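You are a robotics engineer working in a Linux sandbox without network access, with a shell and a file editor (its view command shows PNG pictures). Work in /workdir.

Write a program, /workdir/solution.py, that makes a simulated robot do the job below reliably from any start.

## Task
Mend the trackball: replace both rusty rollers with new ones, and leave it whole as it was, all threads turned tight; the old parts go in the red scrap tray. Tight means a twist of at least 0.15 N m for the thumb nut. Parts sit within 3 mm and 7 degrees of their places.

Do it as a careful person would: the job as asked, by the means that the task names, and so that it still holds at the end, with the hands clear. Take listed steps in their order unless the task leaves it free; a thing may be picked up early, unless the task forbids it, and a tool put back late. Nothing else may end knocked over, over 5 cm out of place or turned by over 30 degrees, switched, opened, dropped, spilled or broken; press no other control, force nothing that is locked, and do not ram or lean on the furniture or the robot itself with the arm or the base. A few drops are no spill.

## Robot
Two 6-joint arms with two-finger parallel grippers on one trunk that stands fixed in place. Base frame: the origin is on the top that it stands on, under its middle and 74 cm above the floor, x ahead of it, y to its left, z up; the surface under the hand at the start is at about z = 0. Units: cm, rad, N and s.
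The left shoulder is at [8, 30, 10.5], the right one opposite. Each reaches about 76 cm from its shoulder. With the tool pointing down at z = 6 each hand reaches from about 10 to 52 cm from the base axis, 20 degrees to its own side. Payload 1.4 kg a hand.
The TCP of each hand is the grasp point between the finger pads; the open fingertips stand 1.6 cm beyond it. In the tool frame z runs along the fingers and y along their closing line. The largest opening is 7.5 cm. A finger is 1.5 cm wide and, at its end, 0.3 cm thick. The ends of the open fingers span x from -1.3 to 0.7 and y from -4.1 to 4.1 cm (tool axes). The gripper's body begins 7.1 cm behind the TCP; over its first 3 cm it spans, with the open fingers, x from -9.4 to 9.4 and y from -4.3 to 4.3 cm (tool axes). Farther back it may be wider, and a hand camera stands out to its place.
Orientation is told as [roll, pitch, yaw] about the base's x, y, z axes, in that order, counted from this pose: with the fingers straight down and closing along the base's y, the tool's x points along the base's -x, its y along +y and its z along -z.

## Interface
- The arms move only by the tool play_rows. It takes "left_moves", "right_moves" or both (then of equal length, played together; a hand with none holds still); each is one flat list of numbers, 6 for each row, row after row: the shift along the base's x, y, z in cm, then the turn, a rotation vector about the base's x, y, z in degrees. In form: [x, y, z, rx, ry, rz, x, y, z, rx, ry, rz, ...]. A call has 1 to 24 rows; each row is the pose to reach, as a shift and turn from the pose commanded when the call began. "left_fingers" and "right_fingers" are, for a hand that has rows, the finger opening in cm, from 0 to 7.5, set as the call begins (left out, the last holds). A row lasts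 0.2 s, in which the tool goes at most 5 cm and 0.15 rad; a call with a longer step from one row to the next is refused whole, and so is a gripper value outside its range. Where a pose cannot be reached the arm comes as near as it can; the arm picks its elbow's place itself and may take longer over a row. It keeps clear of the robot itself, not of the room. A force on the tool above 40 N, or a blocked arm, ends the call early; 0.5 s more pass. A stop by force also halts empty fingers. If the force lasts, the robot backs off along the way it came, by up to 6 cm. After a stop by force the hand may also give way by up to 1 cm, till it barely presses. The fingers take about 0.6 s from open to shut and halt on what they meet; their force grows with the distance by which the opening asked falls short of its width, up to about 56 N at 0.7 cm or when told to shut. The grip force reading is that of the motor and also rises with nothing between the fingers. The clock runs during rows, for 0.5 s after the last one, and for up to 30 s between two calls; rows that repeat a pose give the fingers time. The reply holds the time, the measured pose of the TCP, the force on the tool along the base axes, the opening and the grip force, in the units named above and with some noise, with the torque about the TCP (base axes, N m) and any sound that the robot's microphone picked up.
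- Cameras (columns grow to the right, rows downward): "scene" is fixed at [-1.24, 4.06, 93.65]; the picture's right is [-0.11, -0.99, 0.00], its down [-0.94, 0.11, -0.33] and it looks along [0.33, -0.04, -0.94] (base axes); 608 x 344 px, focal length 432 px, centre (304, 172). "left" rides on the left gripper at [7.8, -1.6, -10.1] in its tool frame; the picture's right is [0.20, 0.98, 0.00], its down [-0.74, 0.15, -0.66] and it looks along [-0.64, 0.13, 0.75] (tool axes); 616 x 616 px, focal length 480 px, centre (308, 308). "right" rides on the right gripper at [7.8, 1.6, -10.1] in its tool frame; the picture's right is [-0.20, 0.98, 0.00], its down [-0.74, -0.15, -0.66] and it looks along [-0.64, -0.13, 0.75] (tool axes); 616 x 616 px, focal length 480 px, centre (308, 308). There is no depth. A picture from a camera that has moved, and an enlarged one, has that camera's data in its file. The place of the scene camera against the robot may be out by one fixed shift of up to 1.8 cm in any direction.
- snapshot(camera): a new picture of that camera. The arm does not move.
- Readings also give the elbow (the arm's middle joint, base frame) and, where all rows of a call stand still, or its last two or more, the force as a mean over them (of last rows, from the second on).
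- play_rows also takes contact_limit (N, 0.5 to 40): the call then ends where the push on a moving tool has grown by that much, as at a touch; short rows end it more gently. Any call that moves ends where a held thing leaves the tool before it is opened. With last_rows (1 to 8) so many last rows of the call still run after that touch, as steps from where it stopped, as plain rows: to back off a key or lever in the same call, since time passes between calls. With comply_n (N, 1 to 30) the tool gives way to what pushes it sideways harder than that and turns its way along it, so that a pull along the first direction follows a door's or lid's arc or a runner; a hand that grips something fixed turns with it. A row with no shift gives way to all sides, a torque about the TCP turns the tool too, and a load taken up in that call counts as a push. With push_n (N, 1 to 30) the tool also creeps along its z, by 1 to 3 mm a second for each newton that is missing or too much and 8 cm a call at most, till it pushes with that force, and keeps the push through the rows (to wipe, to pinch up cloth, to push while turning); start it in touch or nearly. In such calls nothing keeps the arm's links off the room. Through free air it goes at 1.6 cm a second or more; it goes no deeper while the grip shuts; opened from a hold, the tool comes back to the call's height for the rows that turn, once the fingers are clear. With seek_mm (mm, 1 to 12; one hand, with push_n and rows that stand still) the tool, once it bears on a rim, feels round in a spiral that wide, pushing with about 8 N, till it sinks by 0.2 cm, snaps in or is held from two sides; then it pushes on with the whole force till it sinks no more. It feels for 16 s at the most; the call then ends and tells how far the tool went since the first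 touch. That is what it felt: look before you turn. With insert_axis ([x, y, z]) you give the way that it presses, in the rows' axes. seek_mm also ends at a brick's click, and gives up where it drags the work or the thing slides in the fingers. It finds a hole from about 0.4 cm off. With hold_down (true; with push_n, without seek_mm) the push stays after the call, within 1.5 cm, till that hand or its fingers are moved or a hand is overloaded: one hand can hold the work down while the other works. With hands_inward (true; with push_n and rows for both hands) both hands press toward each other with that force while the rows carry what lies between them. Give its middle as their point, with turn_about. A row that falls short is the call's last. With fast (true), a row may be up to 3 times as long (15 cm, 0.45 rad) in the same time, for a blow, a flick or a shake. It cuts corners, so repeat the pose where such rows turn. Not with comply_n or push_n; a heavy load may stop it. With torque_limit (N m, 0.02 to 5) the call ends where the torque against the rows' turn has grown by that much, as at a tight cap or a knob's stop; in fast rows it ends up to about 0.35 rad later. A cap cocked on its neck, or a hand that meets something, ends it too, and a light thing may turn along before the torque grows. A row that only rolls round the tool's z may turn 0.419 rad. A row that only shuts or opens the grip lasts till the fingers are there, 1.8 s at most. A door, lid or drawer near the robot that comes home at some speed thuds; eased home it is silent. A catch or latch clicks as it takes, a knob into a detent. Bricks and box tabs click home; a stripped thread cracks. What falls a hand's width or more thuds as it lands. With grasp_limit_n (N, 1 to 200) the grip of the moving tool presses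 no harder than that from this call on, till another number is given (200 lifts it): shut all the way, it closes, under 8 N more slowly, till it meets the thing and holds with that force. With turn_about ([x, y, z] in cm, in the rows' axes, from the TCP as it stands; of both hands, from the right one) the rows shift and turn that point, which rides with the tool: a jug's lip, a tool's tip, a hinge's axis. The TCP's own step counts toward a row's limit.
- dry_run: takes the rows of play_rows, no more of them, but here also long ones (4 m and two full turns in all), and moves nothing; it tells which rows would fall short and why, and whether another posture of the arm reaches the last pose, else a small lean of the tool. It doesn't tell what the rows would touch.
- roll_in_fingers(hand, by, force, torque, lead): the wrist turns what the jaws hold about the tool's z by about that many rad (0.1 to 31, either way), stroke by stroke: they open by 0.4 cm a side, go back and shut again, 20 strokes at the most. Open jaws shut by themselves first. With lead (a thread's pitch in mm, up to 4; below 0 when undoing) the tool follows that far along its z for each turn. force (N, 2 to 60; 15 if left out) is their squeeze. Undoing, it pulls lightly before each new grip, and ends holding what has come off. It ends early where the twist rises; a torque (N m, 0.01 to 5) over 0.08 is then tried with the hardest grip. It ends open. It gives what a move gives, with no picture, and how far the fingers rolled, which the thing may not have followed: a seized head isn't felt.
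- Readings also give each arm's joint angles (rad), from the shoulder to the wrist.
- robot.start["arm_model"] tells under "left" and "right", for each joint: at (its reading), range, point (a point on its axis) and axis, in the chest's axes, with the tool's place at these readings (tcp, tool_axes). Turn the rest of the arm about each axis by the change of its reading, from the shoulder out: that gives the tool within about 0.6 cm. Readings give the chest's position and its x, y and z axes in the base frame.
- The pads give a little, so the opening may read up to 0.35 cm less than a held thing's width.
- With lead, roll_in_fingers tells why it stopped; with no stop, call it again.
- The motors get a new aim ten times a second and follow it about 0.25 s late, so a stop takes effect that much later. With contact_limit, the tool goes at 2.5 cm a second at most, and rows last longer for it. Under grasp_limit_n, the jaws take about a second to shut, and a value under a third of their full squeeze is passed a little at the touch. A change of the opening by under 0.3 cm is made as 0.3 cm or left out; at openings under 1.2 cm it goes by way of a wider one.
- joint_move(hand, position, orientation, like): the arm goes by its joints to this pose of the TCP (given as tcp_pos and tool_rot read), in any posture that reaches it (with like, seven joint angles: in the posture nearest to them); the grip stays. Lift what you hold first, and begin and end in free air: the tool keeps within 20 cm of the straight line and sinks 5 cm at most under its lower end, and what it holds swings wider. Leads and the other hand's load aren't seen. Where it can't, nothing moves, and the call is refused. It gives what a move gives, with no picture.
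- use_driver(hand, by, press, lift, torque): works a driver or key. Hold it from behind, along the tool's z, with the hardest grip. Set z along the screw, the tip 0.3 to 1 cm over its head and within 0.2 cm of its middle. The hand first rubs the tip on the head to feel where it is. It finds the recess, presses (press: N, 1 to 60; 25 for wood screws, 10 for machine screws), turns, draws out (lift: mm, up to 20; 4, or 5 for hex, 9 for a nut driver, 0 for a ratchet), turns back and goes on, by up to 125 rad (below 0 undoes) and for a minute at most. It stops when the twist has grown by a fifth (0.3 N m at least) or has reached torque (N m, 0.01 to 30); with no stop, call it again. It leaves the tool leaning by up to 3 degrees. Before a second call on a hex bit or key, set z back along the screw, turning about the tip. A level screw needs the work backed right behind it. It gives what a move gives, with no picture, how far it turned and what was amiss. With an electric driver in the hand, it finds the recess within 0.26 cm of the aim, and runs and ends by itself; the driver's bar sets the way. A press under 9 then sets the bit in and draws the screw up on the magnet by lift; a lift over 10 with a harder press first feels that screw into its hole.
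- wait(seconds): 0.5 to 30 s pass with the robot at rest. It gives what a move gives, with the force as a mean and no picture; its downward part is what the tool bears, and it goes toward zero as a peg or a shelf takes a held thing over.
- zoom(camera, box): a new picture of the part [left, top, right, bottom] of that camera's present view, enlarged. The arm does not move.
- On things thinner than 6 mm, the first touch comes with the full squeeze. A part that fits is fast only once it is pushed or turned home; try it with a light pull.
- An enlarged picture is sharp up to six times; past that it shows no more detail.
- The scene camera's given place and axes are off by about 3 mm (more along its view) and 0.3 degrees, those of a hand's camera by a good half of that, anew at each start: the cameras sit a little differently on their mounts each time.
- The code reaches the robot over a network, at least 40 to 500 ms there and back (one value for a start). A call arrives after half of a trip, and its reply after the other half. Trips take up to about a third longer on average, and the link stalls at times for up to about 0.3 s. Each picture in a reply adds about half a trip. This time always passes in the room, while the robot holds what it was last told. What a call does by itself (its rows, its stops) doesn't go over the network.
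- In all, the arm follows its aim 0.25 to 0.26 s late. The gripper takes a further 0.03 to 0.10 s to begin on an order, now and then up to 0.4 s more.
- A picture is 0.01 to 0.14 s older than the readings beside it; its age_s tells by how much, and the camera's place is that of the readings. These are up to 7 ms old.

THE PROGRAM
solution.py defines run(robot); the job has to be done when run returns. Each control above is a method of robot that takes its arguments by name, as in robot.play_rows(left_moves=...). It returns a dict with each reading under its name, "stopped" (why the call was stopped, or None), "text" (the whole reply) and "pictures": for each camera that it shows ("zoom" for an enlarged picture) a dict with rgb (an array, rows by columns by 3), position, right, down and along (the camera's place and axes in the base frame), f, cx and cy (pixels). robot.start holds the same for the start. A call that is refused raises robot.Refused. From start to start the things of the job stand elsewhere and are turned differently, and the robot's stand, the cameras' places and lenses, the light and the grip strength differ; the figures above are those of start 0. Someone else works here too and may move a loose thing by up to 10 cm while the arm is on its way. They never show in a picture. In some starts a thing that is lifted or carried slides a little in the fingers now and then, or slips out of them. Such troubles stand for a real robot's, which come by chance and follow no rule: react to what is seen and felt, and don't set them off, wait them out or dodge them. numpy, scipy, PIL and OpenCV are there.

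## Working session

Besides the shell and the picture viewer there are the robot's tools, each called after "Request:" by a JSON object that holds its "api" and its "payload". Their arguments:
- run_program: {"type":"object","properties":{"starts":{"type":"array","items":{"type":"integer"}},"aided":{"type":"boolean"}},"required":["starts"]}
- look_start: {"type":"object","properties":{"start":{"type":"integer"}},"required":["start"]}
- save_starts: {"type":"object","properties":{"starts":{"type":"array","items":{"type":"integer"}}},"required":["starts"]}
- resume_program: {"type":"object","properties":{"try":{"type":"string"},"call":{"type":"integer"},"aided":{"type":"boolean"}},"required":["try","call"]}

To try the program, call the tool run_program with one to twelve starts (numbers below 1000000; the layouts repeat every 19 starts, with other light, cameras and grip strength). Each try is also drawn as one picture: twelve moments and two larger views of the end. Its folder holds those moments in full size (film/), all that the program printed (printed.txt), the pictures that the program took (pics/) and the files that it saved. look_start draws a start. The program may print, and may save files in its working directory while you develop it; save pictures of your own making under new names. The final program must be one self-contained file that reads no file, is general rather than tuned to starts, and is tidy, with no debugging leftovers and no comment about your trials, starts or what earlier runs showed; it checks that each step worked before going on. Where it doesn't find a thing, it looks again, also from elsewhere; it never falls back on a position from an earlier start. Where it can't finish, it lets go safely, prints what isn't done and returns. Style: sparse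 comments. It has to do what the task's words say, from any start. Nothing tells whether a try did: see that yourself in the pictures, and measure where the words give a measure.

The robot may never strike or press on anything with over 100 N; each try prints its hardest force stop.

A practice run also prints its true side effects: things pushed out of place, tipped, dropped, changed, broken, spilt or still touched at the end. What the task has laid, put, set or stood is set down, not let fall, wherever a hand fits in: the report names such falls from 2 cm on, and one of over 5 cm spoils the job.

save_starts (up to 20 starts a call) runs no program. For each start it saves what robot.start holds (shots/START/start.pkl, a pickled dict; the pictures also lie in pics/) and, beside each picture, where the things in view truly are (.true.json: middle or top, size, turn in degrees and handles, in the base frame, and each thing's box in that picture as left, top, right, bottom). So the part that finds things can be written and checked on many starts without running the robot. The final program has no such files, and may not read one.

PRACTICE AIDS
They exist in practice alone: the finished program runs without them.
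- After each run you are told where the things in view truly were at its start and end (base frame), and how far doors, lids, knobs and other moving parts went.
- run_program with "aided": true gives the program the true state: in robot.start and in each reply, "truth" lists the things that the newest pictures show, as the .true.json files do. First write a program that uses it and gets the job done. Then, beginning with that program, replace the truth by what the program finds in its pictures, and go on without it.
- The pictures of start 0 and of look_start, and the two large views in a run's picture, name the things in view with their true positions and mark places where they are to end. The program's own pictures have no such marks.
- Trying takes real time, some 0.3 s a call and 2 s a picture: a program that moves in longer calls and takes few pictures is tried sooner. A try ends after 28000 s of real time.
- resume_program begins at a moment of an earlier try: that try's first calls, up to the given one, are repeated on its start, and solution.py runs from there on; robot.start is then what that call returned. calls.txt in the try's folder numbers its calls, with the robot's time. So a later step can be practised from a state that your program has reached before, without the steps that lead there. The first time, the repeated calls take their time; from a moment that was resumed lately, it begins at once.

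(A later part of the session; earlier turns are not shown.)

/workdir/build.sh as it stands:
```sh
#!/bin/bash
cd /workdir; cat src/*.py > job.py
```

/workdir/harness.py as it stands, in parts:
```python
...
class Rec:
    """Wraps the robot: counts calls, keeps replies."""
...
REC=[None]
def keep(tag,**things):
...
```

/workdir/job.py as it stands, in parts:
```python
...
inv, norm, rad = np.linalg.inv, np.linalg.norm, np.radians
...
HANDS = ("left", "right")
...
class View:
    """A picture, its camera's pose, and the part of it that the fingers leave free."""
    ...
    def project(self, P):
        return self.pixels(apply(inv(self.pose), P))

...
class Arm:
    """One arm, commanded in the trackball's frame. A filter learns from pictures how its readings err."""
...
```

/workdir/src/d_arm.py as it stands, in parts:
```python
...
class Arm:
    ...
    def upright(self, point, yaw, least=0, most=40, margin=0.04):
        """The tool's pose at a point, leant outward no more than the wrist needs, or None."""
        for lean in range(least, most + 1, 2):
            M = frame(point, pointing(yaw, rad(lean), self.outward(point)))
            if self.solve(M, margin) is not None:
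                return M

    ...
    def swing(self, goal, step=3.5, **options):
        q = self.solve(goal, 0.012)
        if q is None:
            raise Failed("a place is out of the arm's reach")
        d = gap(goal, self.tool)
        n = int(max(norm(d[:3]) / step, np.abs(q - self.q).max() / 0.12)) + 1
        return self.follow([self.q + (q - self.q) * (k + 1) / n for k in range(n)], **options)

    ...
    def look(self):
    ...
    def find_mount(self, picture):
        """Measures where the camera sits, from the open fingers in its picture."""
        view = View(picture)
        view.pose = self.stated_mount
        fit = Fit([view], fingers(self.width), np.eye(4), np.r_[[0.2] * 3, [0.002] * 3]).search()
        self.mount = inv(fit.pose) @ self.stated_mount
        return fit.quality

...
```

View /workdir/v/scenes.png

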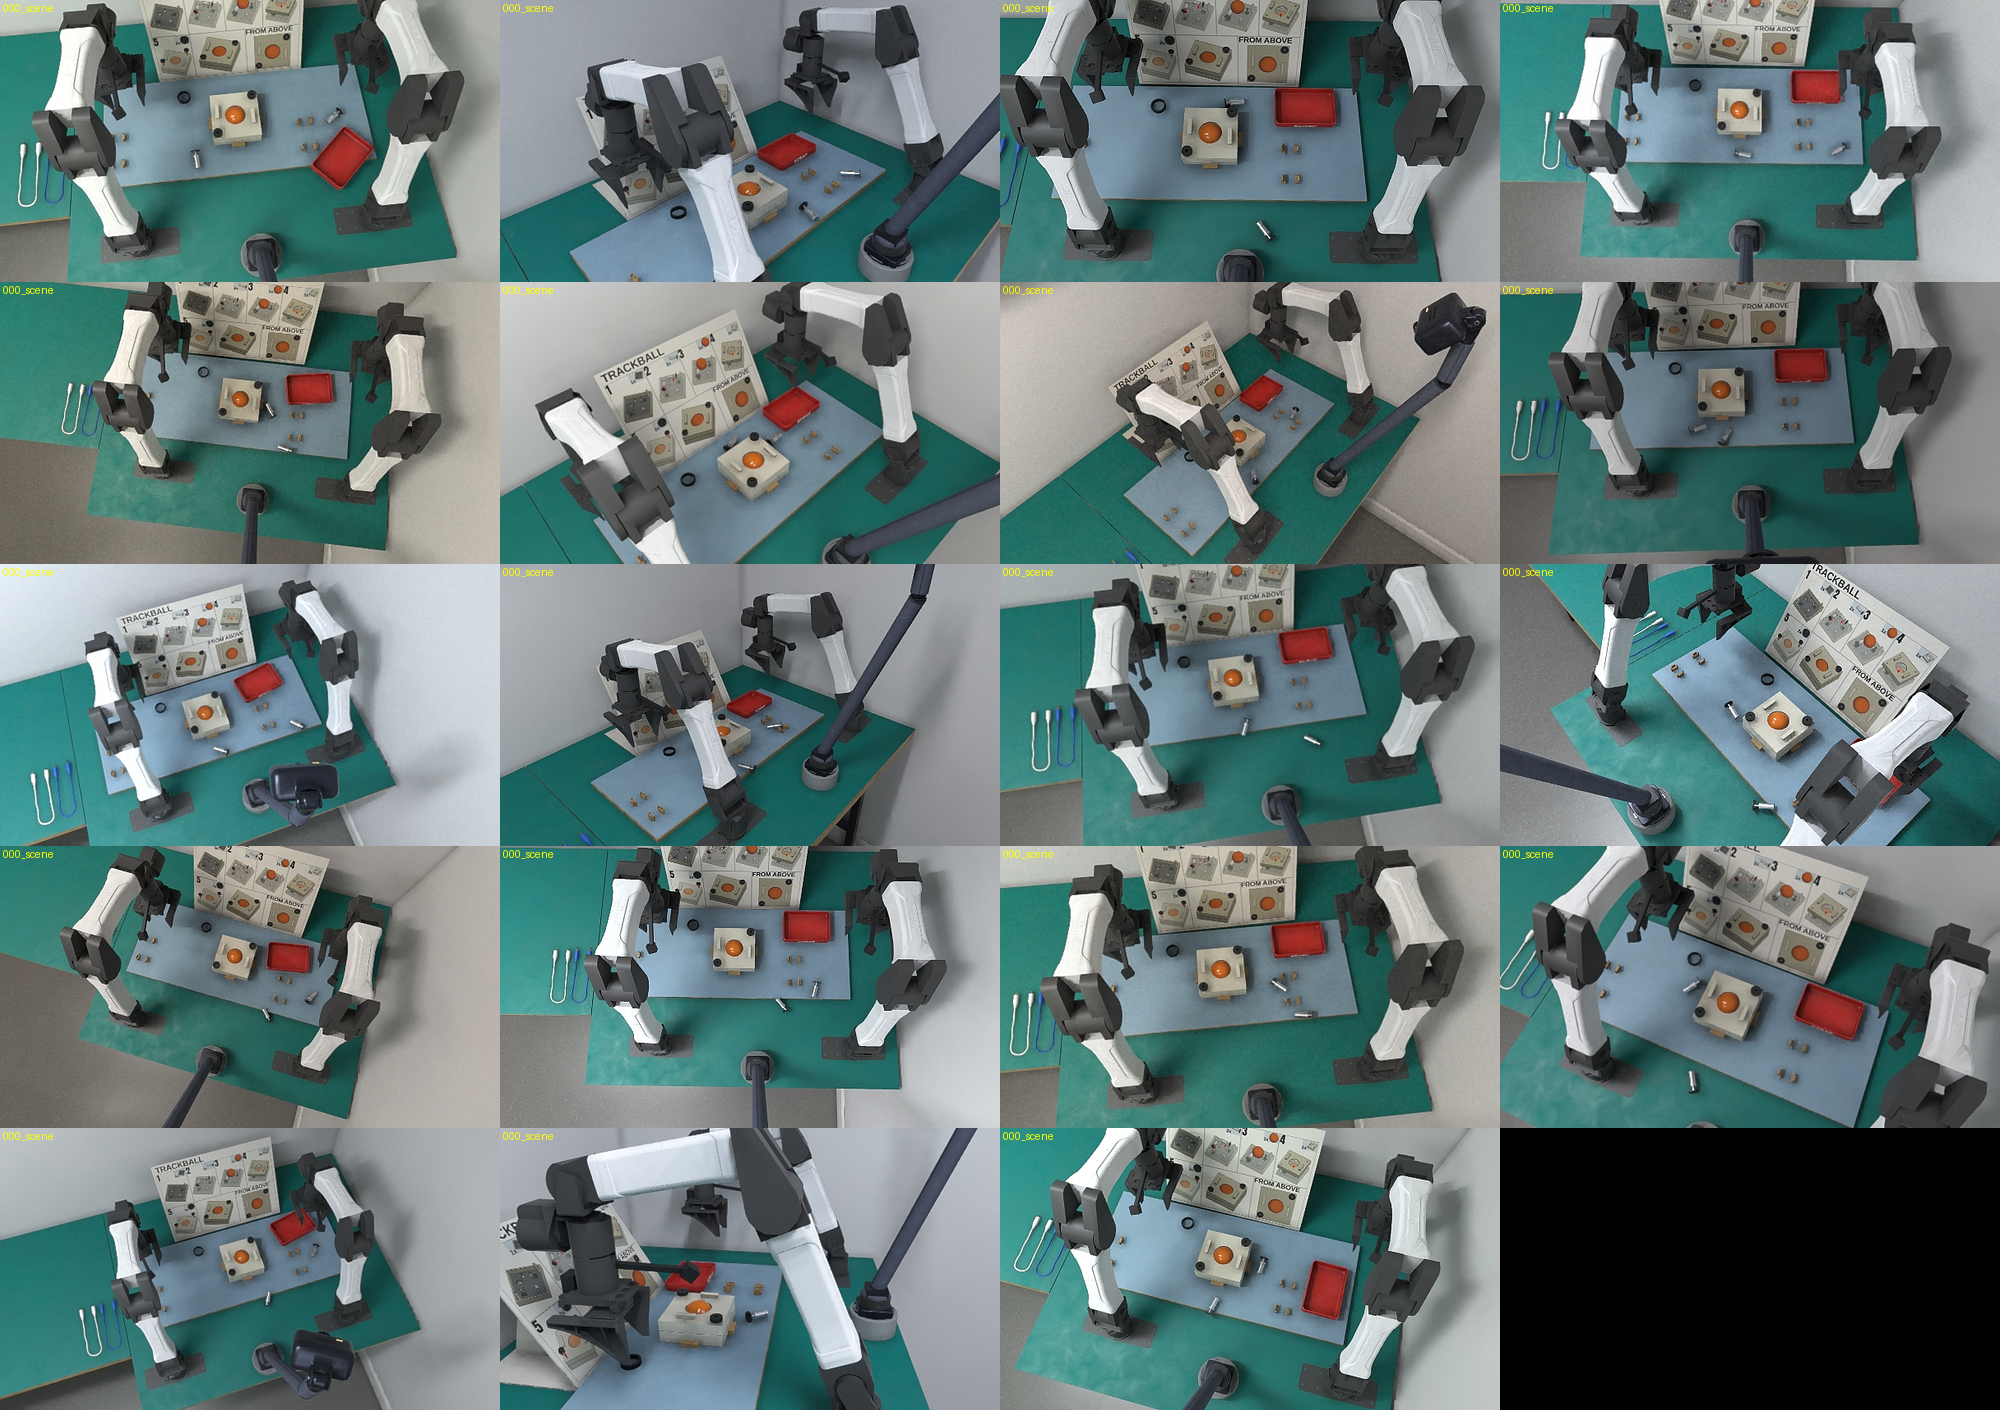

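```bash
cd /workdir && ./build.sh && cat > solution.py <<'E'
import sys; sys.path.insert(0,'/workdir')
from exp import *
def run(robot):
    t0=time.time(); R=REC[0]=Rec(robot)
    arms={h:Arm(R,h) for h in HANDS}
    out=[]
    for h,s in (('left',1),('right',-1)):
        a=arms[h]; a.find_mount(robot.start['pictures'][h])
        for k,(p,y) in enumerate((((26,16,15),40),((26,16,15),-20),((26,16,15),-80),((26,16,15),-140),((37,13,13),-90))):
            a.swing(a.upright(np.multiply(p,(1,s,1)),rad(y*s))); out.append(a.look())
        a.swing(a.upright((25,33*s,15),0))
    sc=View(R.snapshot(camera='scene')['pictures']['scene']); z=[]
    for x in (19,41):
        for y in (-24,0,24):
            uv=sc.project([(x+i*13,y+j*14,2) for i in(-1,1) for j in(-1,1)]); lo,hi=np.clip(uv.min(0),0,sc.size-20),np.clip(uv.max(0),20,sc.size)
            z.append(View(R.zoom(camera='scene',box=[int(v) for v in np.r_[lo,hi]])['pictures']['zoom']))
    keep('survey',hand=out,scene=sc,tiles=z)
    print('wall',t0%1e4,time.time()%1e4,[tuple(v.size.tolist()) for v in z],[round(v.f/sc.f,1) for v in z],a.reply['left_elbow'])
E
```

```text
(no output)
```

Request:
{"api": "run_program", "payload": {"starts": [20,25,28,36]}}

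```text
start 20: the program ran to its end; ended at 36 s after 29 calls; force stops 0; side effects: none; picture: runs/009_start20/film.png
truly, at the start (base frame, cm): new roller middle [21.3, -19.5, 2.5], turned -147.0 degrees; new roller middle [19.0, 0.2, 2.4], turned -11.0 degrees; ball middle [31.3, 7.6, 4.9], turned -90.0 degrees; trackball cover middle [31.3, 7.6, 5.7], turned -90.0 degrees; thumb nut middle [26.3, 12.6, 6.9], turned -90.0 degrees; thumb nut middle [36.3, 2.6, 6.9], turned -90.0 degrees; red scrap tray top [39.8, -15.4, 1.8], turned 90.0 degrees; scrap tray middle [39.8, -15.4, 2.7], turned -90.0 degrees; trackball base middle [31.3, 7.6, 4.2], turned -90.0 degrees; trackball project board middle [31.3, 7.6, 1.6], turned -90.0 degrees; trackball leaflet middle [57.1, 9.7, 13.3], turned -90.0 degrees; monitor plug middle [30.1, 59.5, 0.6], turned -90.0 degrees; patch lead middle [20.5, 57.5, 0.3]; phono plug middle [29.8, 62.3, 0.6], turned -90.0 degrees; phono plug middle [29.8, 66.5, 0.6], turned -90.0 degrees; patch lead middle [20.5, 64.4, 0.3]
truly, at the end (base frame, cm): new roller middle [21.3, -19.5, 2.5], turned -147.0 degrees; new roller middle [19.0, 0.2, 2.4], turned -11.0 degrees; ball middle [31.3, 7.6, 4.9], turned -90.0 degrees; trackball cover middle [31.3, 7.6, 5.7], turned -90.0 degrees; thumb nut middle [26.3, 12.6, 6.9], turned -90.0 degrees; thumb nut middle [36.3, 2.6, 6.9], turned -90.0 degrees; rusty roller middle [34.7, 6.9, 3.6], turned -90.0 degrees; red scrap tray top [39.8, -15.4, 1.8], turned 90.0 degrees; scrap tray middle [39.8, -15.4, 2.7], turned -90.0 degrees; trackball base middle [31.3, 7.6, 4.2], turned -90.0 degrees; trackball project board middle [31.3, 7.6, 1.6], turned -90.0 degrees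; phono plug middle [29.8, 62.3, 0.6], turned -90.0 degrees; patch lead middle [20.5, 64.4, 0.3]; phono plug middle [29.8, 66.5, 0.6], turned -90.0 degrees; trackball leaflet middle [57.1, 9.7, 13.3], turned -90.0 degrees
wall 9751.032408475876 9782.35585141182 [(608, 344), (608, 344), (608, 344), (608, 344), (608, 344), (608, 344)] [2.9, 2.9, 2.9, 3.2, 3.2, 3.2] [4.5, 29.78, 36.7]

start 25: the program ran to its end; ended at 35 s after 29 calls; force stops 0; side effects: none; picture: runs/009_start25/film.png
truly, at the start (base frame, cm): new roller middle [18.9, 14.4, 2.4], turned 143.0 degrees; new roller middle [24.6, -14.8, 2.5], turned -76.0 degrees; ball middle [31.3, 7.6, 4.9], turned -90.0 degrees; trackball cover middle [31.3, 7.6, 5.7], turned -90.0 degrees; thumb nut middle [26.3, 12.6, 6.9], turned -90.0 degrees; thumb nut middle [36.3, 2.6, 6.9], turned -90.0 degrees; red scrap tray top [39.8, -15.4, 1.8], turned 90.0 degrees; scrap tray middle [39.8, -15.4, 2.7], turned -90.0 degrees; trackball base middle [31.3, 7.6, 4.2], turned -90.0 degrees; trackball project board middle [31.3, 7.6, 1.6], turned -90.0 degrees; trackball leaflet middle [56.7, 8.5, 13.3], turned -90.0 degrees; monitor plug middle [30.1, 55.3, 0.6], turned -90.0 degrees; monitor plug middle [30.1, 59.5, 0.6], turned -90.0 degrees; patch lead middle [20.5, 57.5, 0.3]; phono plug middle [29.8, 62.3, 0.6], turned -90.0 degrees; phono plug middle [29.8, 66.5, 0.6], turned -90.0 degrees
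truly, at the end (base frame, cm): new roller middle [18.9, 14.4, 2.4], turned 143.0 degrees; new roller middle [24.6, -14.8, 2.5], turned -76.0 degrees; ball middle [31.3, 7.6, 4.9], turned -90.0 degrees; trackball cover middle [31.3, 7.6, 5.7], turned -90.0 degrees; thumb nut middle [26.3, 12.6, 6.9], turned -90.0 degrees; thumb nut middle [36.3, 2.6, 6.9], turned -90.0 degrees; rusty roller middle [34.7, 6.9, 3.6], turned -90.0 degrees; red scrap tray top [39.8, -15.4, 1.8], turned 90.0 degrees; scrap tray middle [39.8, -15.4, 2.7], turned -90.0 degrees; monitor plug middle [30.1, 55.3, 0.6], turned -90.0 degrees; trackball base middle [31.3, 7.6, 4.2], turned -90.0 degrees; patch lead middle [20.5, 57.5, 0.3]; trackball project board middle [31.3, 7.6, 1.6], turned -90.0 degrees; monitor plug middle [30.1, 59.5, 0.6], turned -90.0 degrees; phono plug middle [29.8, 62.3, 0.6], turned -90.0 degrees; patch lead middle [20.5, 64.4, 0.3]
wall 9751.389181375504 9781.974118709564 [(608, 344), (608, 344), (608, 344), (608, 344), (608, 344), (608, 344)] [2.8, 2.7, 2.6, 3.2, 3.1, 3.0] [4.59, 29.8, 36.7]

start 28: the program ran to its end; ended at 34 s after 29 calls; force stops 0; side effects: none; picture: runs/009_start28/film.png
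truly, at the start (base frame, cm): new roller middle [24.2, -10.1, 2.5], turned -133.0 degrees; new roller middle [17.2, 11.8, 2.2], turned -162.0 degrees; ball middle [31.3, 7.6, 4.9], turned -90.0 degrees; trackball cover middle [31.3, 7.6, 5.7], turned -90.0 degrees; thumb nut middle [26.3, 12.6, 6.9], turned -90.0 degrees; thumb nut middle [36.3, 2.6, 6.9], turned -90.0 degrees; red scrap tray top [39.8, -15.4, 1.8], turned 90.0 degrees; scrap tray middle [39.8, -15.4, 2.7], turned -90.0 degrees; trackball base middle [31.3, 7.6, 4.2], turned -90.0 degrees; trackball project board middle [31.3, 7.6, 1.6], turned -90.0 degrees; trackball leaflet middle [56.3, 7.6, 13.3], turned -90.0 degrees; monitor plug middle [30.1, 59.5, 0.6], turned -90.0 degrees; patch lead middle [20.5, 57.5, 0.3]; phono plug middle [29.8, 62.3, 0.6], turned -90.0 degrees; patch lead middle [20.5, 64.4, 0.3]
truly, at the end (base frame, cm): new roller middle [24.2, -10.1, 2.5], turned -133.0 degrees; new roller middle [17.2, 11.8, 2.2], turned -162.0 degrees; ball middle [31.3, 7.6, 4.9], turned -90.0 degrees; trackball cover middle [31.3, 7.6, 5.7], turned -90.0 degrees; thumb nut middle [26.3, 12.6, 6.9], turned -90.0 degrees; thumb nut middle [36.3, 2.6, 6.9], turned -90.0 degrees; rusty roller middle [34.7, 6.9, 3.6], turned -90.0 degrees; red scrap tray top [39.8, -15.4, 1.8], turned 90.0 degrees; scrap tray middle [39.8, -15.4, 2.7], turned -90.0 degrees; trackball base middle [31.3, 7.6, 4.2], turned -90.0 degrees; trackball project board middle [31.3, 7.6, 1.6], turned -90.0 degrees; phono plug middle [29.8, 62.3, 0.6], turned -90.0 degrees; patch lead middle [20.5, 64.4, 0.3]; trackball leaflet middle [56.3, 7.6, 13.3], turned -90.0 degrees
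wall 9751.468175649643 9782.183569431305 [(608, 344), (608, 344), (608, 344), (608, 344), (608, 344), (608, 344)] [2.7, 2.7, 2.7, 3.1, 3.1, 3.1] [4.41, 29.79, 36.69]

start 36: the program ran to its end; ended at 35 s after 29 calls; force stops 0; side effects: none; picture: runs/009_start36/film.png
truly, at the start (base frame, cm): new roller middle [24.7, 2.1, 2.4], turned 42.0 degrees; new roller middle [40.7, -1.6, 2.4], turned 180.0 degrees; ball middle [36.3, 7.6, 4.9], turned -90.0 degrees; trackball cover middle [36.3, 7.6, 5.7], turned -90.0 degrees; thumb nut middle [31.3, 12.6, 6.9], turned -90.0 degrees; thumb nut middle [41.3, 2.6, 6.9], turned -90.0 degrees; red scrap tray top [44.8, -15.4, 1.8], turned 90.0 degrees; scrap tray middle [44.8, -15.4, 2.7], turned -90.0 degrees; trackball base middle [36.3, 7.6, 4.2], turned -90.0 degrees; trackball project board middle [36.3, 7.6, 1.6], turned -90.0 degrees; trackball leaflet middle [61.3, 7.6, 13.3], turned -90.0 degrees; monitor plug middle [35.1, 59.5, 0.6], turned -90.0 degrees; phono plug middle [34.8, 62.3, 0.6], turned -90.0 degrees; phono plug middle [34.8, 66.5, 0.6], turned -90.0 degrees; patch lead middle [25.5, 64.4, 0.3]
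truly, at the end (base frame, cm): new roller middle [24.7, 2.1, 2.4], turned 42.0 degrees; new roller middle [40.7, -1.6, 2.4], turned 180.0 degrees; ball middle [36.3, 7.6, 4.9], turned -90.0 degrees; trackball cover middle [36.3, 7.6, 5.7], turned -90.0 degrees; thumb nut middle [31.3, 12.6, 6.9], turned -90.0 degrees; thumb nut middle [41.3, 2.6, 6.9], turned -90.0 degrees; rusty roller middle [39.7, 6.9, 3.6], turned -90.0 degrees; red scrap tray top [44.8, -15.4, 1.8], turned 90.0 degrees; scrap tray middle [44.8, -15.4, 2.7], turned -90.0 degrees; trackball base middle [36.3, 7.6, 4.2], turned -90.0 degrees; trackball project board middle [36.3, 7.6, 1.6], turned -90.0 degrees; patch lead middle [25.5, 64.4, 0.3]; phono plug middle [34.8, 66.5, 0.6], turned -90.0 degrees; trackball leaflet middle [61.3, 7.6, 13.3], turned -90.0 degrees
wall 9751.921543359756 9782.458678483963 [(608, 344), (608, 344), (608, 344), (608, 344), (608, 344), (608, 344)] [2.8, 2.8, 2.8, 3.0, 3.0, 3.1] [4.39, 29.8, 36.7]
```

Request:
{"api": "run_program", "payload": {"starts": [19,21,22,23,24,26,27,29,30,31,32,33]}}

```text
start 19: the program ran to its end; ended at 32 s after 29 calls; force stops 0; side effects: none; picture: runs/010_start19/film.png
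truly, at the start (base frame, cm): new roller middle [26.2, 14.1, 2.4], turned 5.0 degrees; new roller middle [34.4, -24.6, 2.4], turned -56.0 degrees; ball middle [36.3, 2.6, 4.9], turned -90.0 degrees; trackball cover middle [36.3, 2.6, 5.7], turned -90.0 degrees; thumb nut middle [31.3, 7.6, 6.9], turned -90.0 degrees; thumb nut middle [41.3, -2.4, 6.9], turned -90.0 degrees; red scrap tray top [22.2, -24.5, 1.8], turned 132.0 degrees; scrap tray middle [22.2, -24.5, 2.7], turned -48.0 degrees; trackball base middle [36.3, 2.6, 4.2], turned -90.0 degrees; trackball project board middle [36.3, 2.6, 1.6], turned -90.0 degrees; trackball leaflet middle [61.3, 2.6, 13.3], turned -90.0 degrees
truly, at the end (base frame, cm): new roller middle [26.2, 14.1, 2.4], turned 5.0 degrees; new roller middle [34.4, -24.6, 2.4], turned -56.0 degrees; ball middle [36.3, 2.6, 4.9], turned -90.0 degrees; trackball cover middle [36.3, 2.6, 5.7], turned -90.0 degrees; thumb nut middle [31.3, 7.6, 6.9], turned -90.0 degrees; thumb nut middle [41.3, -2.4, 6.9], turned -90.0 degrees; rusty roller middle [39.7, 1.9, 3.6], turned -90.0 degrees; red scrap tray top [22.2, -24.5, 1.8], turned 132.0 degrees; scrap tray middle [22.2, -24.5, 2.7], turned -48.0 degrees; trackball base middle [36.3, 2.6, 4.2], turned -90.0 degrees; trackball project board middle [36.3, 2.6, 1.6], turned -90.0 degrees
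wall 9805.423462867737 9834.769396305084 [(608, 344), (608, 344), (608, 344), (608, 344), (608, 344), (608, 344)] [2.5, 2.0, 2.6, 3.0, 2.4, 2.1] [4.5, 29.78, 36.71]

start 21: the program ran to its end; ended at 36 s after 29 calls; force stops 0; side effects: none; picture: runs/010_start21/film.png
truly, at the start (base frame, cm): new roller middle [41.2, 2.3, 2.4], turned 99.0 degrees; new roller middle [9.3, -5.4, 1.1], turned -143.0 degrees; ball middle [31.3, 7.6, 4.9], turned -90.0 degrees; trackball cover middle [31.3, 7.6, 5.7], turned -90.0 degrees; thumb nut middle [26.3, 12.6, 6.9], turned -90.0 degrees; thumb nut middle [36.3, 2.6, 6.9], turned -90.0 degrees; red scrap tray top [39.8, -15.4, 1.8], turned 90.0 degrees; scrap tray middle [39.8, -15.4, 2.7], turned -90.0 degrees; trackball base middle [31.3, 7.6, 4.2], turned -90.0 degrees; trackball project board middle [31.3, 7.6, 1.6], turned -90.0 degrees; trackball leaflet middle [56.8, 6.5, 13.3], turned -91.0 degrees
truly, at the end (base frame, cm): new roller middle [41.2, 2.3, 2.4], turned 99.0 degrees; new roller middle [9.3, -5.4, 1.1], turned -143.0 degrees; ball middle [31.3, 7.6, 4.9], turned -90.0 degrees; trackball cover middle [31.3, 7.6, 5.7], turned -90.0 degrees; thumb nut middle [26.3, 12.6, 6.9], turned -90.0 degrees; thumb nut middle [36.3, 2.6, 6.9], turned -90.0 degrees; rusty roller middle [34.7, 6.9, 3.6], turned -90.0 degrees; red scrap tray top [39.8, -15.4, 1.8], turned 90.0 degrees; scrap tray middle [39.8, -15.4, 2.7], turned -90.0 degrees; trackball base middle [31.3, 7.6, 4.2], turned -90.0 degrees; trackball project board middle [31.3, 7.6, 1.6], turned -90.0 degrees; trackball leaflet middle [56.8, 6.5, 13.3], turned -91.0 degrees
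wall 9817.04869222641 9846.942348241806 [(608, 344), (608, 344), (608, 344), (608, 344), (608, 344), (608, 344)] [2.4, 1.9, 2.7, 2.8, 2.2, 2.4] [4.6, 29.8, 36.7]

start 22: the program ran to its end; ended at 38 s after 29 calls; force stops 0; side effects: none; picture: runs/010_start22/film.png
truly, at the start (base frame, cm): new roller middle [23.8, 1.6, 2.4], turned 78.0 degrees; new roller middle [25.5, -26.7, 2.4], turned -58.0 degrees; ball middle [36.3, 2.6, 4.9], turned -90.0 degrees; trackball cover middle [36.3, 2.6, 5.7], turned -90.0 degrees; thumb nut middle [31.3, 7.6, 6.9], turned -90.0 degrees; thumb nut middle [41.3, -2.4, 6.9], turned -90.0 degrees; red scrap tray top [44.8, -20.4, 1.8], turned 90.0 degrees; scrap tray middle [44.8, -20.4, 2.7], turned -90.0 degrees; monitor plug middle [35.1, 50.3, 0.6], turned -90.0 degrees; trackball base middle [36.3, 2.6, 4.2], turned -90.0 degrees; trackball project board middle [36.3, 2.6, 1.6], turned -90.0 degrees; trackball leaflet middle [62.4, 3.5, 13.3], turned -91.0 degrees
truly, at the end (base frame, cm): new roller middle [23.8, 1.6, 2.4], turned 78.0 degrees; new roller middle [25.5, -26.7, 2.4], turned -58.0 degrees; ball middle [36.3, 2.6, 4.9], turned -90.0 degrees; trackball cover middle [36.3, 2.6, 5.7], turned -90.0 degrees; thumb nut middle [31.3, 7.6, 6.9], turned -90.0 degrees; thumb nut middle [41.3, -2.4, 6.9], turned -90.0 degrees; rusty roller middle [39.7, 1.9, 3.6], turned -90.0 degrees; red scrap tray top [44.8, -20.4, 1.8], turned 90.0 degrees; monitor plug middle [35.1, 50.3, 0.6], turned -90.0 degrees; scrap tray middle [44.8, -20.4, 2.7], turned -90.0 degrees; trackball base middle [36.3, 2.6, 4.2], turned -90.0 degrees; trackball project board middle [36.3, 2.6, 1.6], turned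 -90.0 degrees
wall 9806.495849609375 9838.099407672882 [(608, 344), (608, 344), (608, 344), (608, 344), (608, 344), (608, 344)] [2.2, 1.9, 2.7, 2.5, 2.2, 1.9] [4.5, 29.81, 36.72]

start 23: the program ran to its end; ended at 37 s after 29 calls; force stops 0; side effects: none; picture: runs/010_start23/film.png
truly, at the start (base frame, cm): new roller middle [17.3, -8.7, 2.4], turned -104.0 degrees; new roller middle [29.4, -2.6, 2.4], turned -148.0 degrees; ball middle [31.3, 7.6, 4.9], turned -90.0 degrees; trackball cover middle [31.3, 7.6, 5.7], turned -90.0 degrees; thumb nut middle [26.3, 12.6, 6.9], turned -90.0 degrees; thumb nut middle [36.3, 2.6, 6.9], turned -90.0 degrees; red scrap tray top [38.2, -14.6, 1.8], turned 99.0 degrees; scrap tray middle [38.2, -14.6, 2.7], turned -81.0 degrees; trackball base middle [31.3, 7.6, 4.2], turned -90.0 degrees; trackball project board middle [31.3, 7.6, 1.6], turned -90.0 degrees; trackball leaflet middle [57.0, 8.5, 13.3], turned -90.0 degrees
truly, at the end (base frame, cm): new roller middle [17.3, -8.7, 2.4], turned -104.0 degrees; new roller middle [29.4, -2.6, 2.4], turned -148.0 degrees; ball middle [31.3, 7.6, 4.9], turned -90.0 degrees; trackball cover middle [31.3, 7.6, 5.7], turned -90.0 degrees; thumb nut middle [26.3, 12.6, 6.9], turned -90.0 degrees; thumb nut middle [36.3, 2.6, 6.9], turned -90.0 degrees; rusty roller middle [34.7, 6.9, 3.6], turned -90.0 degrees; red scrap tray top [38.2, -14.6, 1.8], turned 99.0 degrees; scrap tray middle [38.2, -14.6, 2.7], turned -81.0 degrees; trackball base middle [31.3, 7.6, 4.2], turned -90.0 degrees; trackball project board middle [31.3, 7.6, 1.6], turned -90.0 degrees; trackball leaflet middle [57.0, 8.5, 13.3], turned -90.0 degrees
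wall 9806.031264781952 9838.481129646301 [(608, 344), (608, 344), (608, 344), (608, 344), (608, 344), (608, 344)] [2.4, 2.1, 3.0, 3.0, 2.6, 2.2] [4.5, 29.8, 36.71]

start 24: the program ran to its end; ended at 38 s after 29 calls; force stops 0; side effects: none; picture: runs/010_start24/film.png
truly, at the start (base frame, cm): new roller middle [41.6, -3.9, 2.4], turned 112.0 degrees; new roller middle [34.8, -13.5, 2.5], turned 94.0 degrees; ball middle [31.3, -2.4, 4.9], turned -90.0 degrees; trackball cover middle [31.3, -2.4, 5.7], turned -90.0 degrees; thumb nut middle [26.3, 2.6, 6.9], turned -90.0 degrees; thumb nut middle [36.3, -7.4, 6.9], turned -90.0 degrees; red scrap tray top [39.8, -25.4, 1.8], turned 90.0 degrees; scrap tray middle [39.8, -25.4, 2.7], turned -90.0 degrees; patch lead middle [20.5, 47.5, 0.3]; trackball base middle [31.3, -2.4, 4.2], turned -90.0 degrees; trackball project board middle [31.3, -2.4, 1.6], turned -90.0 degrees; trackball leaflet middle [56.3, -2.4, 13.3], turned -90.0 degrees; patch lead middle [20.5, 54.4, 0.3]
truly, at the end (base frame, cm): new roller middle [41.6, -3.9, 2.4], turned 112.0 degrees; new roller middle [34.8, -13.5, 2.5], turned 94.0 degrees; ball middle [31.3, -2.4, 4.9], turned -90.0 degrees; trackball cover middle [31.3, -2.4, 5.7], turned -90.0 degrees; thumb nut middle [26.3, 2.6, 6.9], turned -90.0 degrees; thumb nut middle [36.3, -7.4, 6.9], turned -90.0 degrees; rusty roller middle [34.7, -3.1, 3.6], turned -90.0 degrees; red scrap tray top [39.8, -25.4, 1.8], turned 90.0 degrees; scrap tray middle [39.8, -25.4, 2.7], turned -90.0 degrees; patch lead middle [20.5, 47.5, 0.3]; phono plug middle [29.8, 52.3, 0.6], turned -90.0 degrees; patch lead middle [20.5, 54.4, 0.3]; trackball base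 middle [31.3, -2.4, 4.2], turned -90.0 degrees; trackball project board middle [31.3, -2.4, 1.6], turned -90.0 degrees; trackball leaflet middle [56.3, -2.4, 13.3], turned -90.0 degrees
wall 9816.390468120575 9847.806463956833 [(608, 344), (608, 344), (608, 344), (608, 344), (608, 344), (608, 344)] [2.2, 2.2, 2.3, 2.4, 2.5, 2.6] [4.4, 29.8, 36.71]

start 26: the program ran to its end; ended at 36 s after 29 calls; force stops 0; side effects: none; picture: runs/010_start26/film.png
truly, at the start (base frame, cm): new roller middle [18.7, 6.8, 2.4], turned 152.0 degrees; new roller middle [21.2, 14.5, 2.4], turned 106.0 degrees; ball middle [31.3, 7.6, 4.9], turned -90.0 degrees; trackball cover middle [31.3, 7.6, 5.7], turned -90.0 degrees; thumb nut middle [26.3, 12.6, 6.9], turned -90.0 degrees; thumb nut middle [36.3, 2.6, 6.9], turned -90.0 degrees; red scrap tray top [39.8, -15.4, 1.8], turned 90.0 degrees; scrap tray middle [39.8, -15.4, 2.7], turned -90.0 degrees; trackball base middle [31.3, 7.6, 4.2], turned -90.0 degrees; trackball project board middle [31.3, 7.6, 1.6], turned -90.0 degrees; trackball leaflet middle [57.2, 6.4, 13.3], turned -89.0 degrees
truly, at the end (base frame, cm): new roller middle [18.7, 6.8, 2.4], turned 152.0 degrees; new roller middle [21.2, 14.5, 2.4], turned 106.0 degrees; ball middle [31.3, 7.6, 4.9], turned -90.0 degrees; trackball cover middle [31.3, 7.6, 5.7], turned -90.0 degrees; thumb nut middle [26.3, 12.6, 6.9], turned -90.0 degrees; thumb nut middle [36.3, 2.6, 6.9], turned -90.0 degrees; red scrap tray top [39.8, -15.4, 1.8], turned 90.0 degrees; scrap tray middle [39.8, -15.4, 2.7], turned -90.0 degrees; trackball base middle [31.3, 7.6, 4.2], turned -90.0 degrees; trackball project board middle [31.3, 7.6,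 1.6], turned -90.0 degrees; trackball leaflet middle [57.2, 6.4, 13.3], turned -89.0 degrees
wall 9806.191116809845 9837.9688808918 [(608, 344), (608, 344), (608, 344), (608, 344), (608, 344), (608, 344)] [2.5, 2.0, 2.7, 3.0, 2.5, 2.1] [4.42, 29.82, 36.71]

start 27: the program ran to its end; ended at 33 s after 29 calls; force stops 0; side effects: none; picture: runs/010_start27/film.png
truly, at the start (base frame, cm): new roller middle [18.4, -20.9, 2.4], turned -141.0 degrees; new roller middle [18.3, 6.4, 2.4], turned -130.0 degrees; ball middle [31.3, 7.6, 4.9], turned -90.0 degrees; trackball cover middle [31.3, 7.6, 5.7], turned -90.0 degrees; thumb nut middle [26.3, 12.6, 6.9], turned -90.0 degrees; thumb nut middle [36.3, 2.6, 6.9], turned -90.0 degrees; red scrap tray top [38.0, -13.7, 1.8], turned 101.0 degrees; scrap tray middle [38.0, -13.7, 2.7], turned -79.0 degrees; trackball base middle [31.3, 7.6, 4.2], turned -90.0 degrees; trackball project board middle [31.3, 7.6, 1.6], turned -90.0 degrees; trackball leaflet middle [57.1, 4.4, 13.3], turned -90.0 degrees
truly, at the end (base frame, cm): new roller middle [18.4, -20.9, 2.4], turned -141.0 degrees; new roller middle [18.3, 6.4, 2.4], turned -130.0 degrees; ball middle [31.3, 7.6, 4.9], turned -90.0 degrees; trackball cover middle [31.3, 7.6, 5.7], turned -90.0 degrees; thumb nut middle [26.3, 12.6, 6.9], turned -90.0 degrees; thumb nut middle [36.3, 2.6, 6.9], turned -90.0 degrees; red scrap tray top [38.0, -13.7, 1.8], turned 101.0 degrees; scrap tray middle [38.0, -13.7, 2.7], turned -79.0 degrees; trackball base middle [31.3, 7.6, 4.2], turned -90.0 degrees; trackball project board middle [31.3, 7.6, 1.6], turned -90.0 degrees; trackball leaflet middle [57.1, 4.4, 13.3], turned -90.0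 degrees
wall 9828.328357696533 9856.045671224594 [(608, 344), (608, 344), (608, 344), (608, 344), (608, 344), (608, 344)] [3.3, 2.8, 2.7, 3.7, 3.2, 2.7] [4.6, 29.81, 36.7]

start 29: the program ran to its end; ended at 32 s after 29 calls; force stops 0; side effects: none; picture: runs/010_start29/film.png
truly, at the start (base frame, cm): new roller middle [22.5, 6.1, 2.3], turned -23.0 degrees; new roller middle [16.0, -12.2, 1.1], turned -127.0 degrees; ball middle [36.3, 7.6, 4.9], turned -90.0 degrees; trackball cover middle [36.3, 7.6, 5.7], turned -90.0 degrees; thumb nut middle [31.3, 12.6, 6.9], turned -90.0 degrees; thumb nut middle [41.3, 2.6, 6.9], turned -90.0 degrees; red scrap tray top [44.8, -15.4, 1.8], turned 90.0 degrees; scrap tray middle [44.8, -15.4, 2.7], turned -90.0 degrees; trackball base middle [36.3, 7.6, 4.2], turned -90.0 degrees; trackball project board middle [36.3, 7.6, 1.6], turned -90.0 degrees; trackball leaflet middle [61.3, 7.6, 13.3], turned -90.0 degrees; phono plug middle [34.8, 62.3, 0.6], turned -90.0 degrees; phono plug middle [34.8, 66.5, 0.6], turned -90.0 degrees; patch lead middle [25.5, 64.4, 0.3]
truly, at the end (base frame, cm): new roller middle [22.5, 6.1, 2.3], turned -23.0 degrees; new roller middle [16.0, -12.2, 1.1], turned -127.0 degrees; ball middle [36.3, 7.6, 4.9], turned -90.0 degrees; trackball cover middle [36.3, 7.6, 5.7], turned -90.0 degrees; thumb nut middle [31.3, 12.6, 6.9], turned -90.0 degrees; thumb nut middle [41.3, 2.6, 6.9], turned -90.0 degrees; rusty roller middle [39.7, 6.9, 3.6], turned -90.0 degrees; red scrap tray top [44.8, -15.4, 1.8], turned 90.0 degrees; scrap tray middle [44.8, -15.4, 2.7], turned -90.0 degrees; trackball base middle [36.3, 7.6, 4.2], turned -90.0 degrees; trackball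 project board middle [36.3, 7.6, 1.6], turned -90.0 degrees; patch lead middle [25.5, 64.4, 0.3]; trackball leaflet middle [61.3, 7.6, 13.3], turned -90.0 degrees
wall 9829.236264705658 9856.02680683136 [(608, 344), (608, 344), (608, 344), (608, 344), (608, 344), (608, 344)] [2.6, 2.6, 2.7, 2.8, 2.9, 2.9] [4.49, 29.78, 36.69]

start 30: the program ran to its end; ended at 34 s after 29 calls; force stops 0; side effects: none; picture: runs/010_start30/film.png
truly, at the start (base frame, cm): new roller middle [30.8, 9.2, 2.4], turned 80.0 degrees; new roller middle [20.1, -15.6, 1.8], turned 132.0 degrees; ball middle [36.3, -2.4, 4.9], turned -90.0 degrees; trackball cover middle [36.3, -2.4, 5.7], turned -90.0 degrees; thumb nut middle [31.3, 2.6, 6.9], turned -90.0 degrees; thumb nut middle [41.3, -7.4, 6.9], turned -90.0 degrees; red scrap tray top [44.8, -25.4, 1.8], turned 90.0 degrees; scrap tray middle [44.8, -25.4, 2.7], turned -90.0 degrees; trackball base middle [36.3, -2.4, 4.2], turned -90.0 degrees; trackball project board middle [36.3, -2.4, 1.6], turned -90.0 degrees; trackball leaflet middle [62.4, 0.1, 13.3], turned -90.0 degrees
truly, at the end (base frame, cm): new roller middle [30.8, 9.2, 2.4], turned 80.0 degrees; new roller middle [20.1, -15.6, 1.8], turned 132.0 degrees; ball middle [36.3, -2.4, 4.9], turned -90.0 degrees; trackball cover middle [36.3, -2.4, 5.7], turned -90.0 degrees; thumb nut middle [31.3, 2.6, 6.9], turned -90.0 degrees; thumb nut middle [41.3, -7.4, 6.9], turned -90.0 degrees; red scrap tray top [44.8, -25.4, 1.8], turned 90.0 degrees; scrap tray middle [44.8, -25.4, 2.7], turned -90.0 degrees; trackball base middle [36.3, -2.4, 4.2], turned -90.0 degrees; trackball project board middle [36.3, -2.4, 1.6], turned -90.0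 degrees
wall 9827.391618728638 9854.461462497711 [(608, 344), (608, 344), (608, 344), (608, 344), (608, 344), (608, 344)] [2.5, 2.3, 2.7, 3.1, 2.5, 2.5] [4.49, 29.81, 36.7]

start 31: the program ran to its end; ended at 34 s after 29 calls; force stops 0; side effects: none; picture: runs/010_start31/film.png
truly, at the start (base frame, cm): new roller middle [20.1, -13.6, 1.8], turned -136.0 degrees; new roller middle [30.4, -27.1, 2.4], turned 155.0 degrees; ball middle [36.3, 2.6, 4.9], turned -90.0 degrees; trackball cover middle [36.3, 2.6, 5.7], turned -90.0 degrees; thumb nut middle [31.3, 7.6, 6.9], turned -90.0 degrees; thumb nut middle [41.3, -2.4, 6.9], turned -90.0 degrees; red scrap tray top [42.1, -15.5, 1.8], turned -80.0 degrees; scrap tray middle [42.1, -15.5, 2.7], turned 100.0 degrees; trackball base middle [36.3, 2.6, 4.2], turned -90.0 degrees; trackball project board middle [36.3, 2.6, 1.6], turned -90.0 degrees; trackball leaflet middle [61.3, 2.6, 13.3], turned -90.0 degrees
truly, at the end (base frame, cm): new roller middle [20.1, -13.6, 1.8], turned -136.0 degrees; new roller middle [30.4, -27.1, 2.4], turned 155.0 degrees; ball middle [36.3, 2.6, 4.9], turned -90.0 degrees; trackball cover middle [36.3, 2.6, 5.7], turned -90.0 degrees; thumb nut middle [31.3, 7.6, 6.9], turned -90.0 degrees; thumb nut middle [41.3, -2.4, 6.9], turned -90.0 degrees; rusty roller middle [39.7, 1.9, 3.6], turned -90.0 degrees; red scrap tray top [42.1, -15.5, 1.8], turned -80.0 degrees; scrap tray middle [42.1, -15.5, 2.7], turned 100.0 degrees; trackball base middle [36.3, 2.6, 4.2], turned -90.0 degrees; trackball project board middle [36.3, 2.6, 1.6], turned -90.0 degrees
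wall 9828.778760910034 9856.79810833931 [(608, 344), (608, 344), (608, 344), (608, 344), (608, 344), (608, 344)] [2.5, 2.3, 2.7, 3.0, 2.4, 2.5] [4.51, 29.82, 36.7]

start 32: the program ran to its end; ended at 44 s after 29 calls; force stops 0; side effects: none; picture: runs/010_start32/film.png
truly, at the start (base frame, cm): new roller middle [19.4, -7.4, 1.7], turned -138.0 degrees; new roller middle [24.2, -17.9, 2.4], turned -14.0 degrees; ball middle [36.3, 7.6, 4.9], turned -90.0 degrees; trackball cover middle [36.3, 7.6, 5.7], turned -90.0 degrees; thumb nut middle [31.3, 12.6, 6.9], turned -90.0 degrees; thumb nut middle [41.3, 2.6, 6.9], turned -90.0 degrees; red scrap tray top [44.8, -15.4, 1.8], turned 90.0 degrees; scrap tray middle [44.8, -15.4, 2.7], turned -90.0 degrees; trackball base middle [36.3, 7.6, 4.2], turned -90.0 degrees; trackball project board middle [36.3, 7.6, 1.6], turned -90.0 degrees; trackball leaflet middle [61.3, 7.6, 13.3], turned -90.0 degrees; monitor plug middle [35.1, 59.5, 0.6], turned -90.0 degrees; patch lead middle [25.5, 57.5, 0.3]; phono plug middle [34.8, 62.3, 0.6], turned -90.0 degrees; phono plug middle [34.8, 66.5, 0.6], turned -90.0 degrees; patch lead middle [25.5, 64.4, 0.3]
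truly, at the end (base frame, cm): new roller middle [19.4, -7.4, 1.7], turned -138.0 degrees; new roller middle [24.2, -17.9, 2.4], turned -14.0 degrees; ball middle [36.3, 7.6, 4.9], turned -90.0 degrees; trackball cover middle [36.3, 7.6, 5.7], turned -90.0 degrees; thumb nut middle [31.3, 12.6, 6.9], turned -90.0 degrees; thumb nut middle [41.3, 2.6, 6.9], turned -90.0 degrees; rusty roller middle [39.7, 6.9, 3.6], turned -90.0 degrees; red scrap tray top [44.8, -15.4, 1.8], turned 90.0 degrees; patch lead middle [25.5, 57.5, 0.3]; scrap tray middle [44.8, -15.4, 2.7], turned -90.0 degrees; trackball base middle [36.3, 7.6, 4.2], turned -90.0 degrees; trackball project board middle [36.3, 7.6, 1.6], turned -90.0 degrees; monitor plug middle [35.1, 59.5, 0.6], turned -90.0 degrees; phono plug middle [34.8, 62.3, 0.6], turned -90.0 degrees; patch lead middle [25.5, 64.4, 0.3]; phono plug middle [34.8, 66.5, 0.6], turned -90.0 degrees
wall 9816.1820333004 9850.12418794632 [(608, 344), (608, 344), (608, 344), (608, 344), (608, 344), (608, 344)] [3.3, 3.3, 3.3, 3.5, 3.5, 3.5] [4.5, 29.79, 36.7]

start 33: the program ran to its end; ended at 38 s after 29 calls; force stops 0; side effects: none; picture: runs/010_start33/film.png
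truly, at the start (base frame, cm): new roller middle [22.1, -14.0, 2.4], turned -101.0 degrees; new roller middle [31.3, -8.2, 2.4], turned 51.0 degrees; ball middle [36.3, 7.6, 4.9], turned -90.0 degrees; trackball cover middle [36.3, 7.6, 5.7], turned -90.0 degrees; thumb nut middle [31.3, 12.6, 6.9], turned -90.0 degrees; thumb nut middle [41.3, 2.6, 6.9], turned -90.0 degrees; red scrap tray top [44.8, -15.4, 1.8], turned 90.0 degrees; scrap tray middle [44.8, -15.4, 2.7], turned -90.0 degrees; trackball base middle [36.3, 7.6, 4.2], turned -90.0 degrees; trackball project board middle [36.3, 7.6, 1.6], turned -90.0 degrees; trackball leaflet middle [62.1, 5.2, 13.3], turned -89.0 degrees; patch lead middle [25.5, 57.5, 0.3]; phono plug middle [34.8, 62.3, 0.6], turned -90.0 degrees; phono plug middle [34.8, 66.5, 0.6], turned -90.0 degrees; patch lead middle [25.5, 64.4, 0.3]
truly, at the end (base frame, cm): new roller middle [22.1, -14.0, 2.4], turned -101.0 degrees; new roller middle [31.3, -8.2, 2.4], turned 51.0 degrees; ball middle [36.3, 7.6, 4.9], turned -90.0 degrees; trackball cover middle [36.3, 7.6, 5.7], turned -90.0 degrees; thumb nut middle [31.3, 12.6, 6.9], turned -90.0 degrees; thumb nut middle [41.3, 2.6, 6.9], turned -90.0 degrees; rusty roller middle [39.7, 6.9, 3.6], turned -90.0 degrees; red scrap tray top [44.8, -15.4, 1.8], turned 90.0 degrees; scrap tray middle [44.8, -15.4, 2.7], turned -90.0 degrees; trackball base middle [36.3, 7.6, 4.2], turned -90.0 degrees; trackball project board middle [36.3, 7.6, 1.6], turned -90.0 degrees; phono plug middle [34.8, 62.3, 0.6], turned -90.0 degrees; patch lead middle [25.5, 64.4, 0.3]; phono plug middle [34.8, 66.5, 0.6], turned -90.0 degrees
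wall 9815.225808382034 9846.298648834229 [(608, 344), (608, 344), (608, 344), (608, 344), (608, 344), (608, 344)] [3.0, 3.1, 3.1, 3.4, 3.4, 3.5] [4.39, 29.8, 36.59]
```

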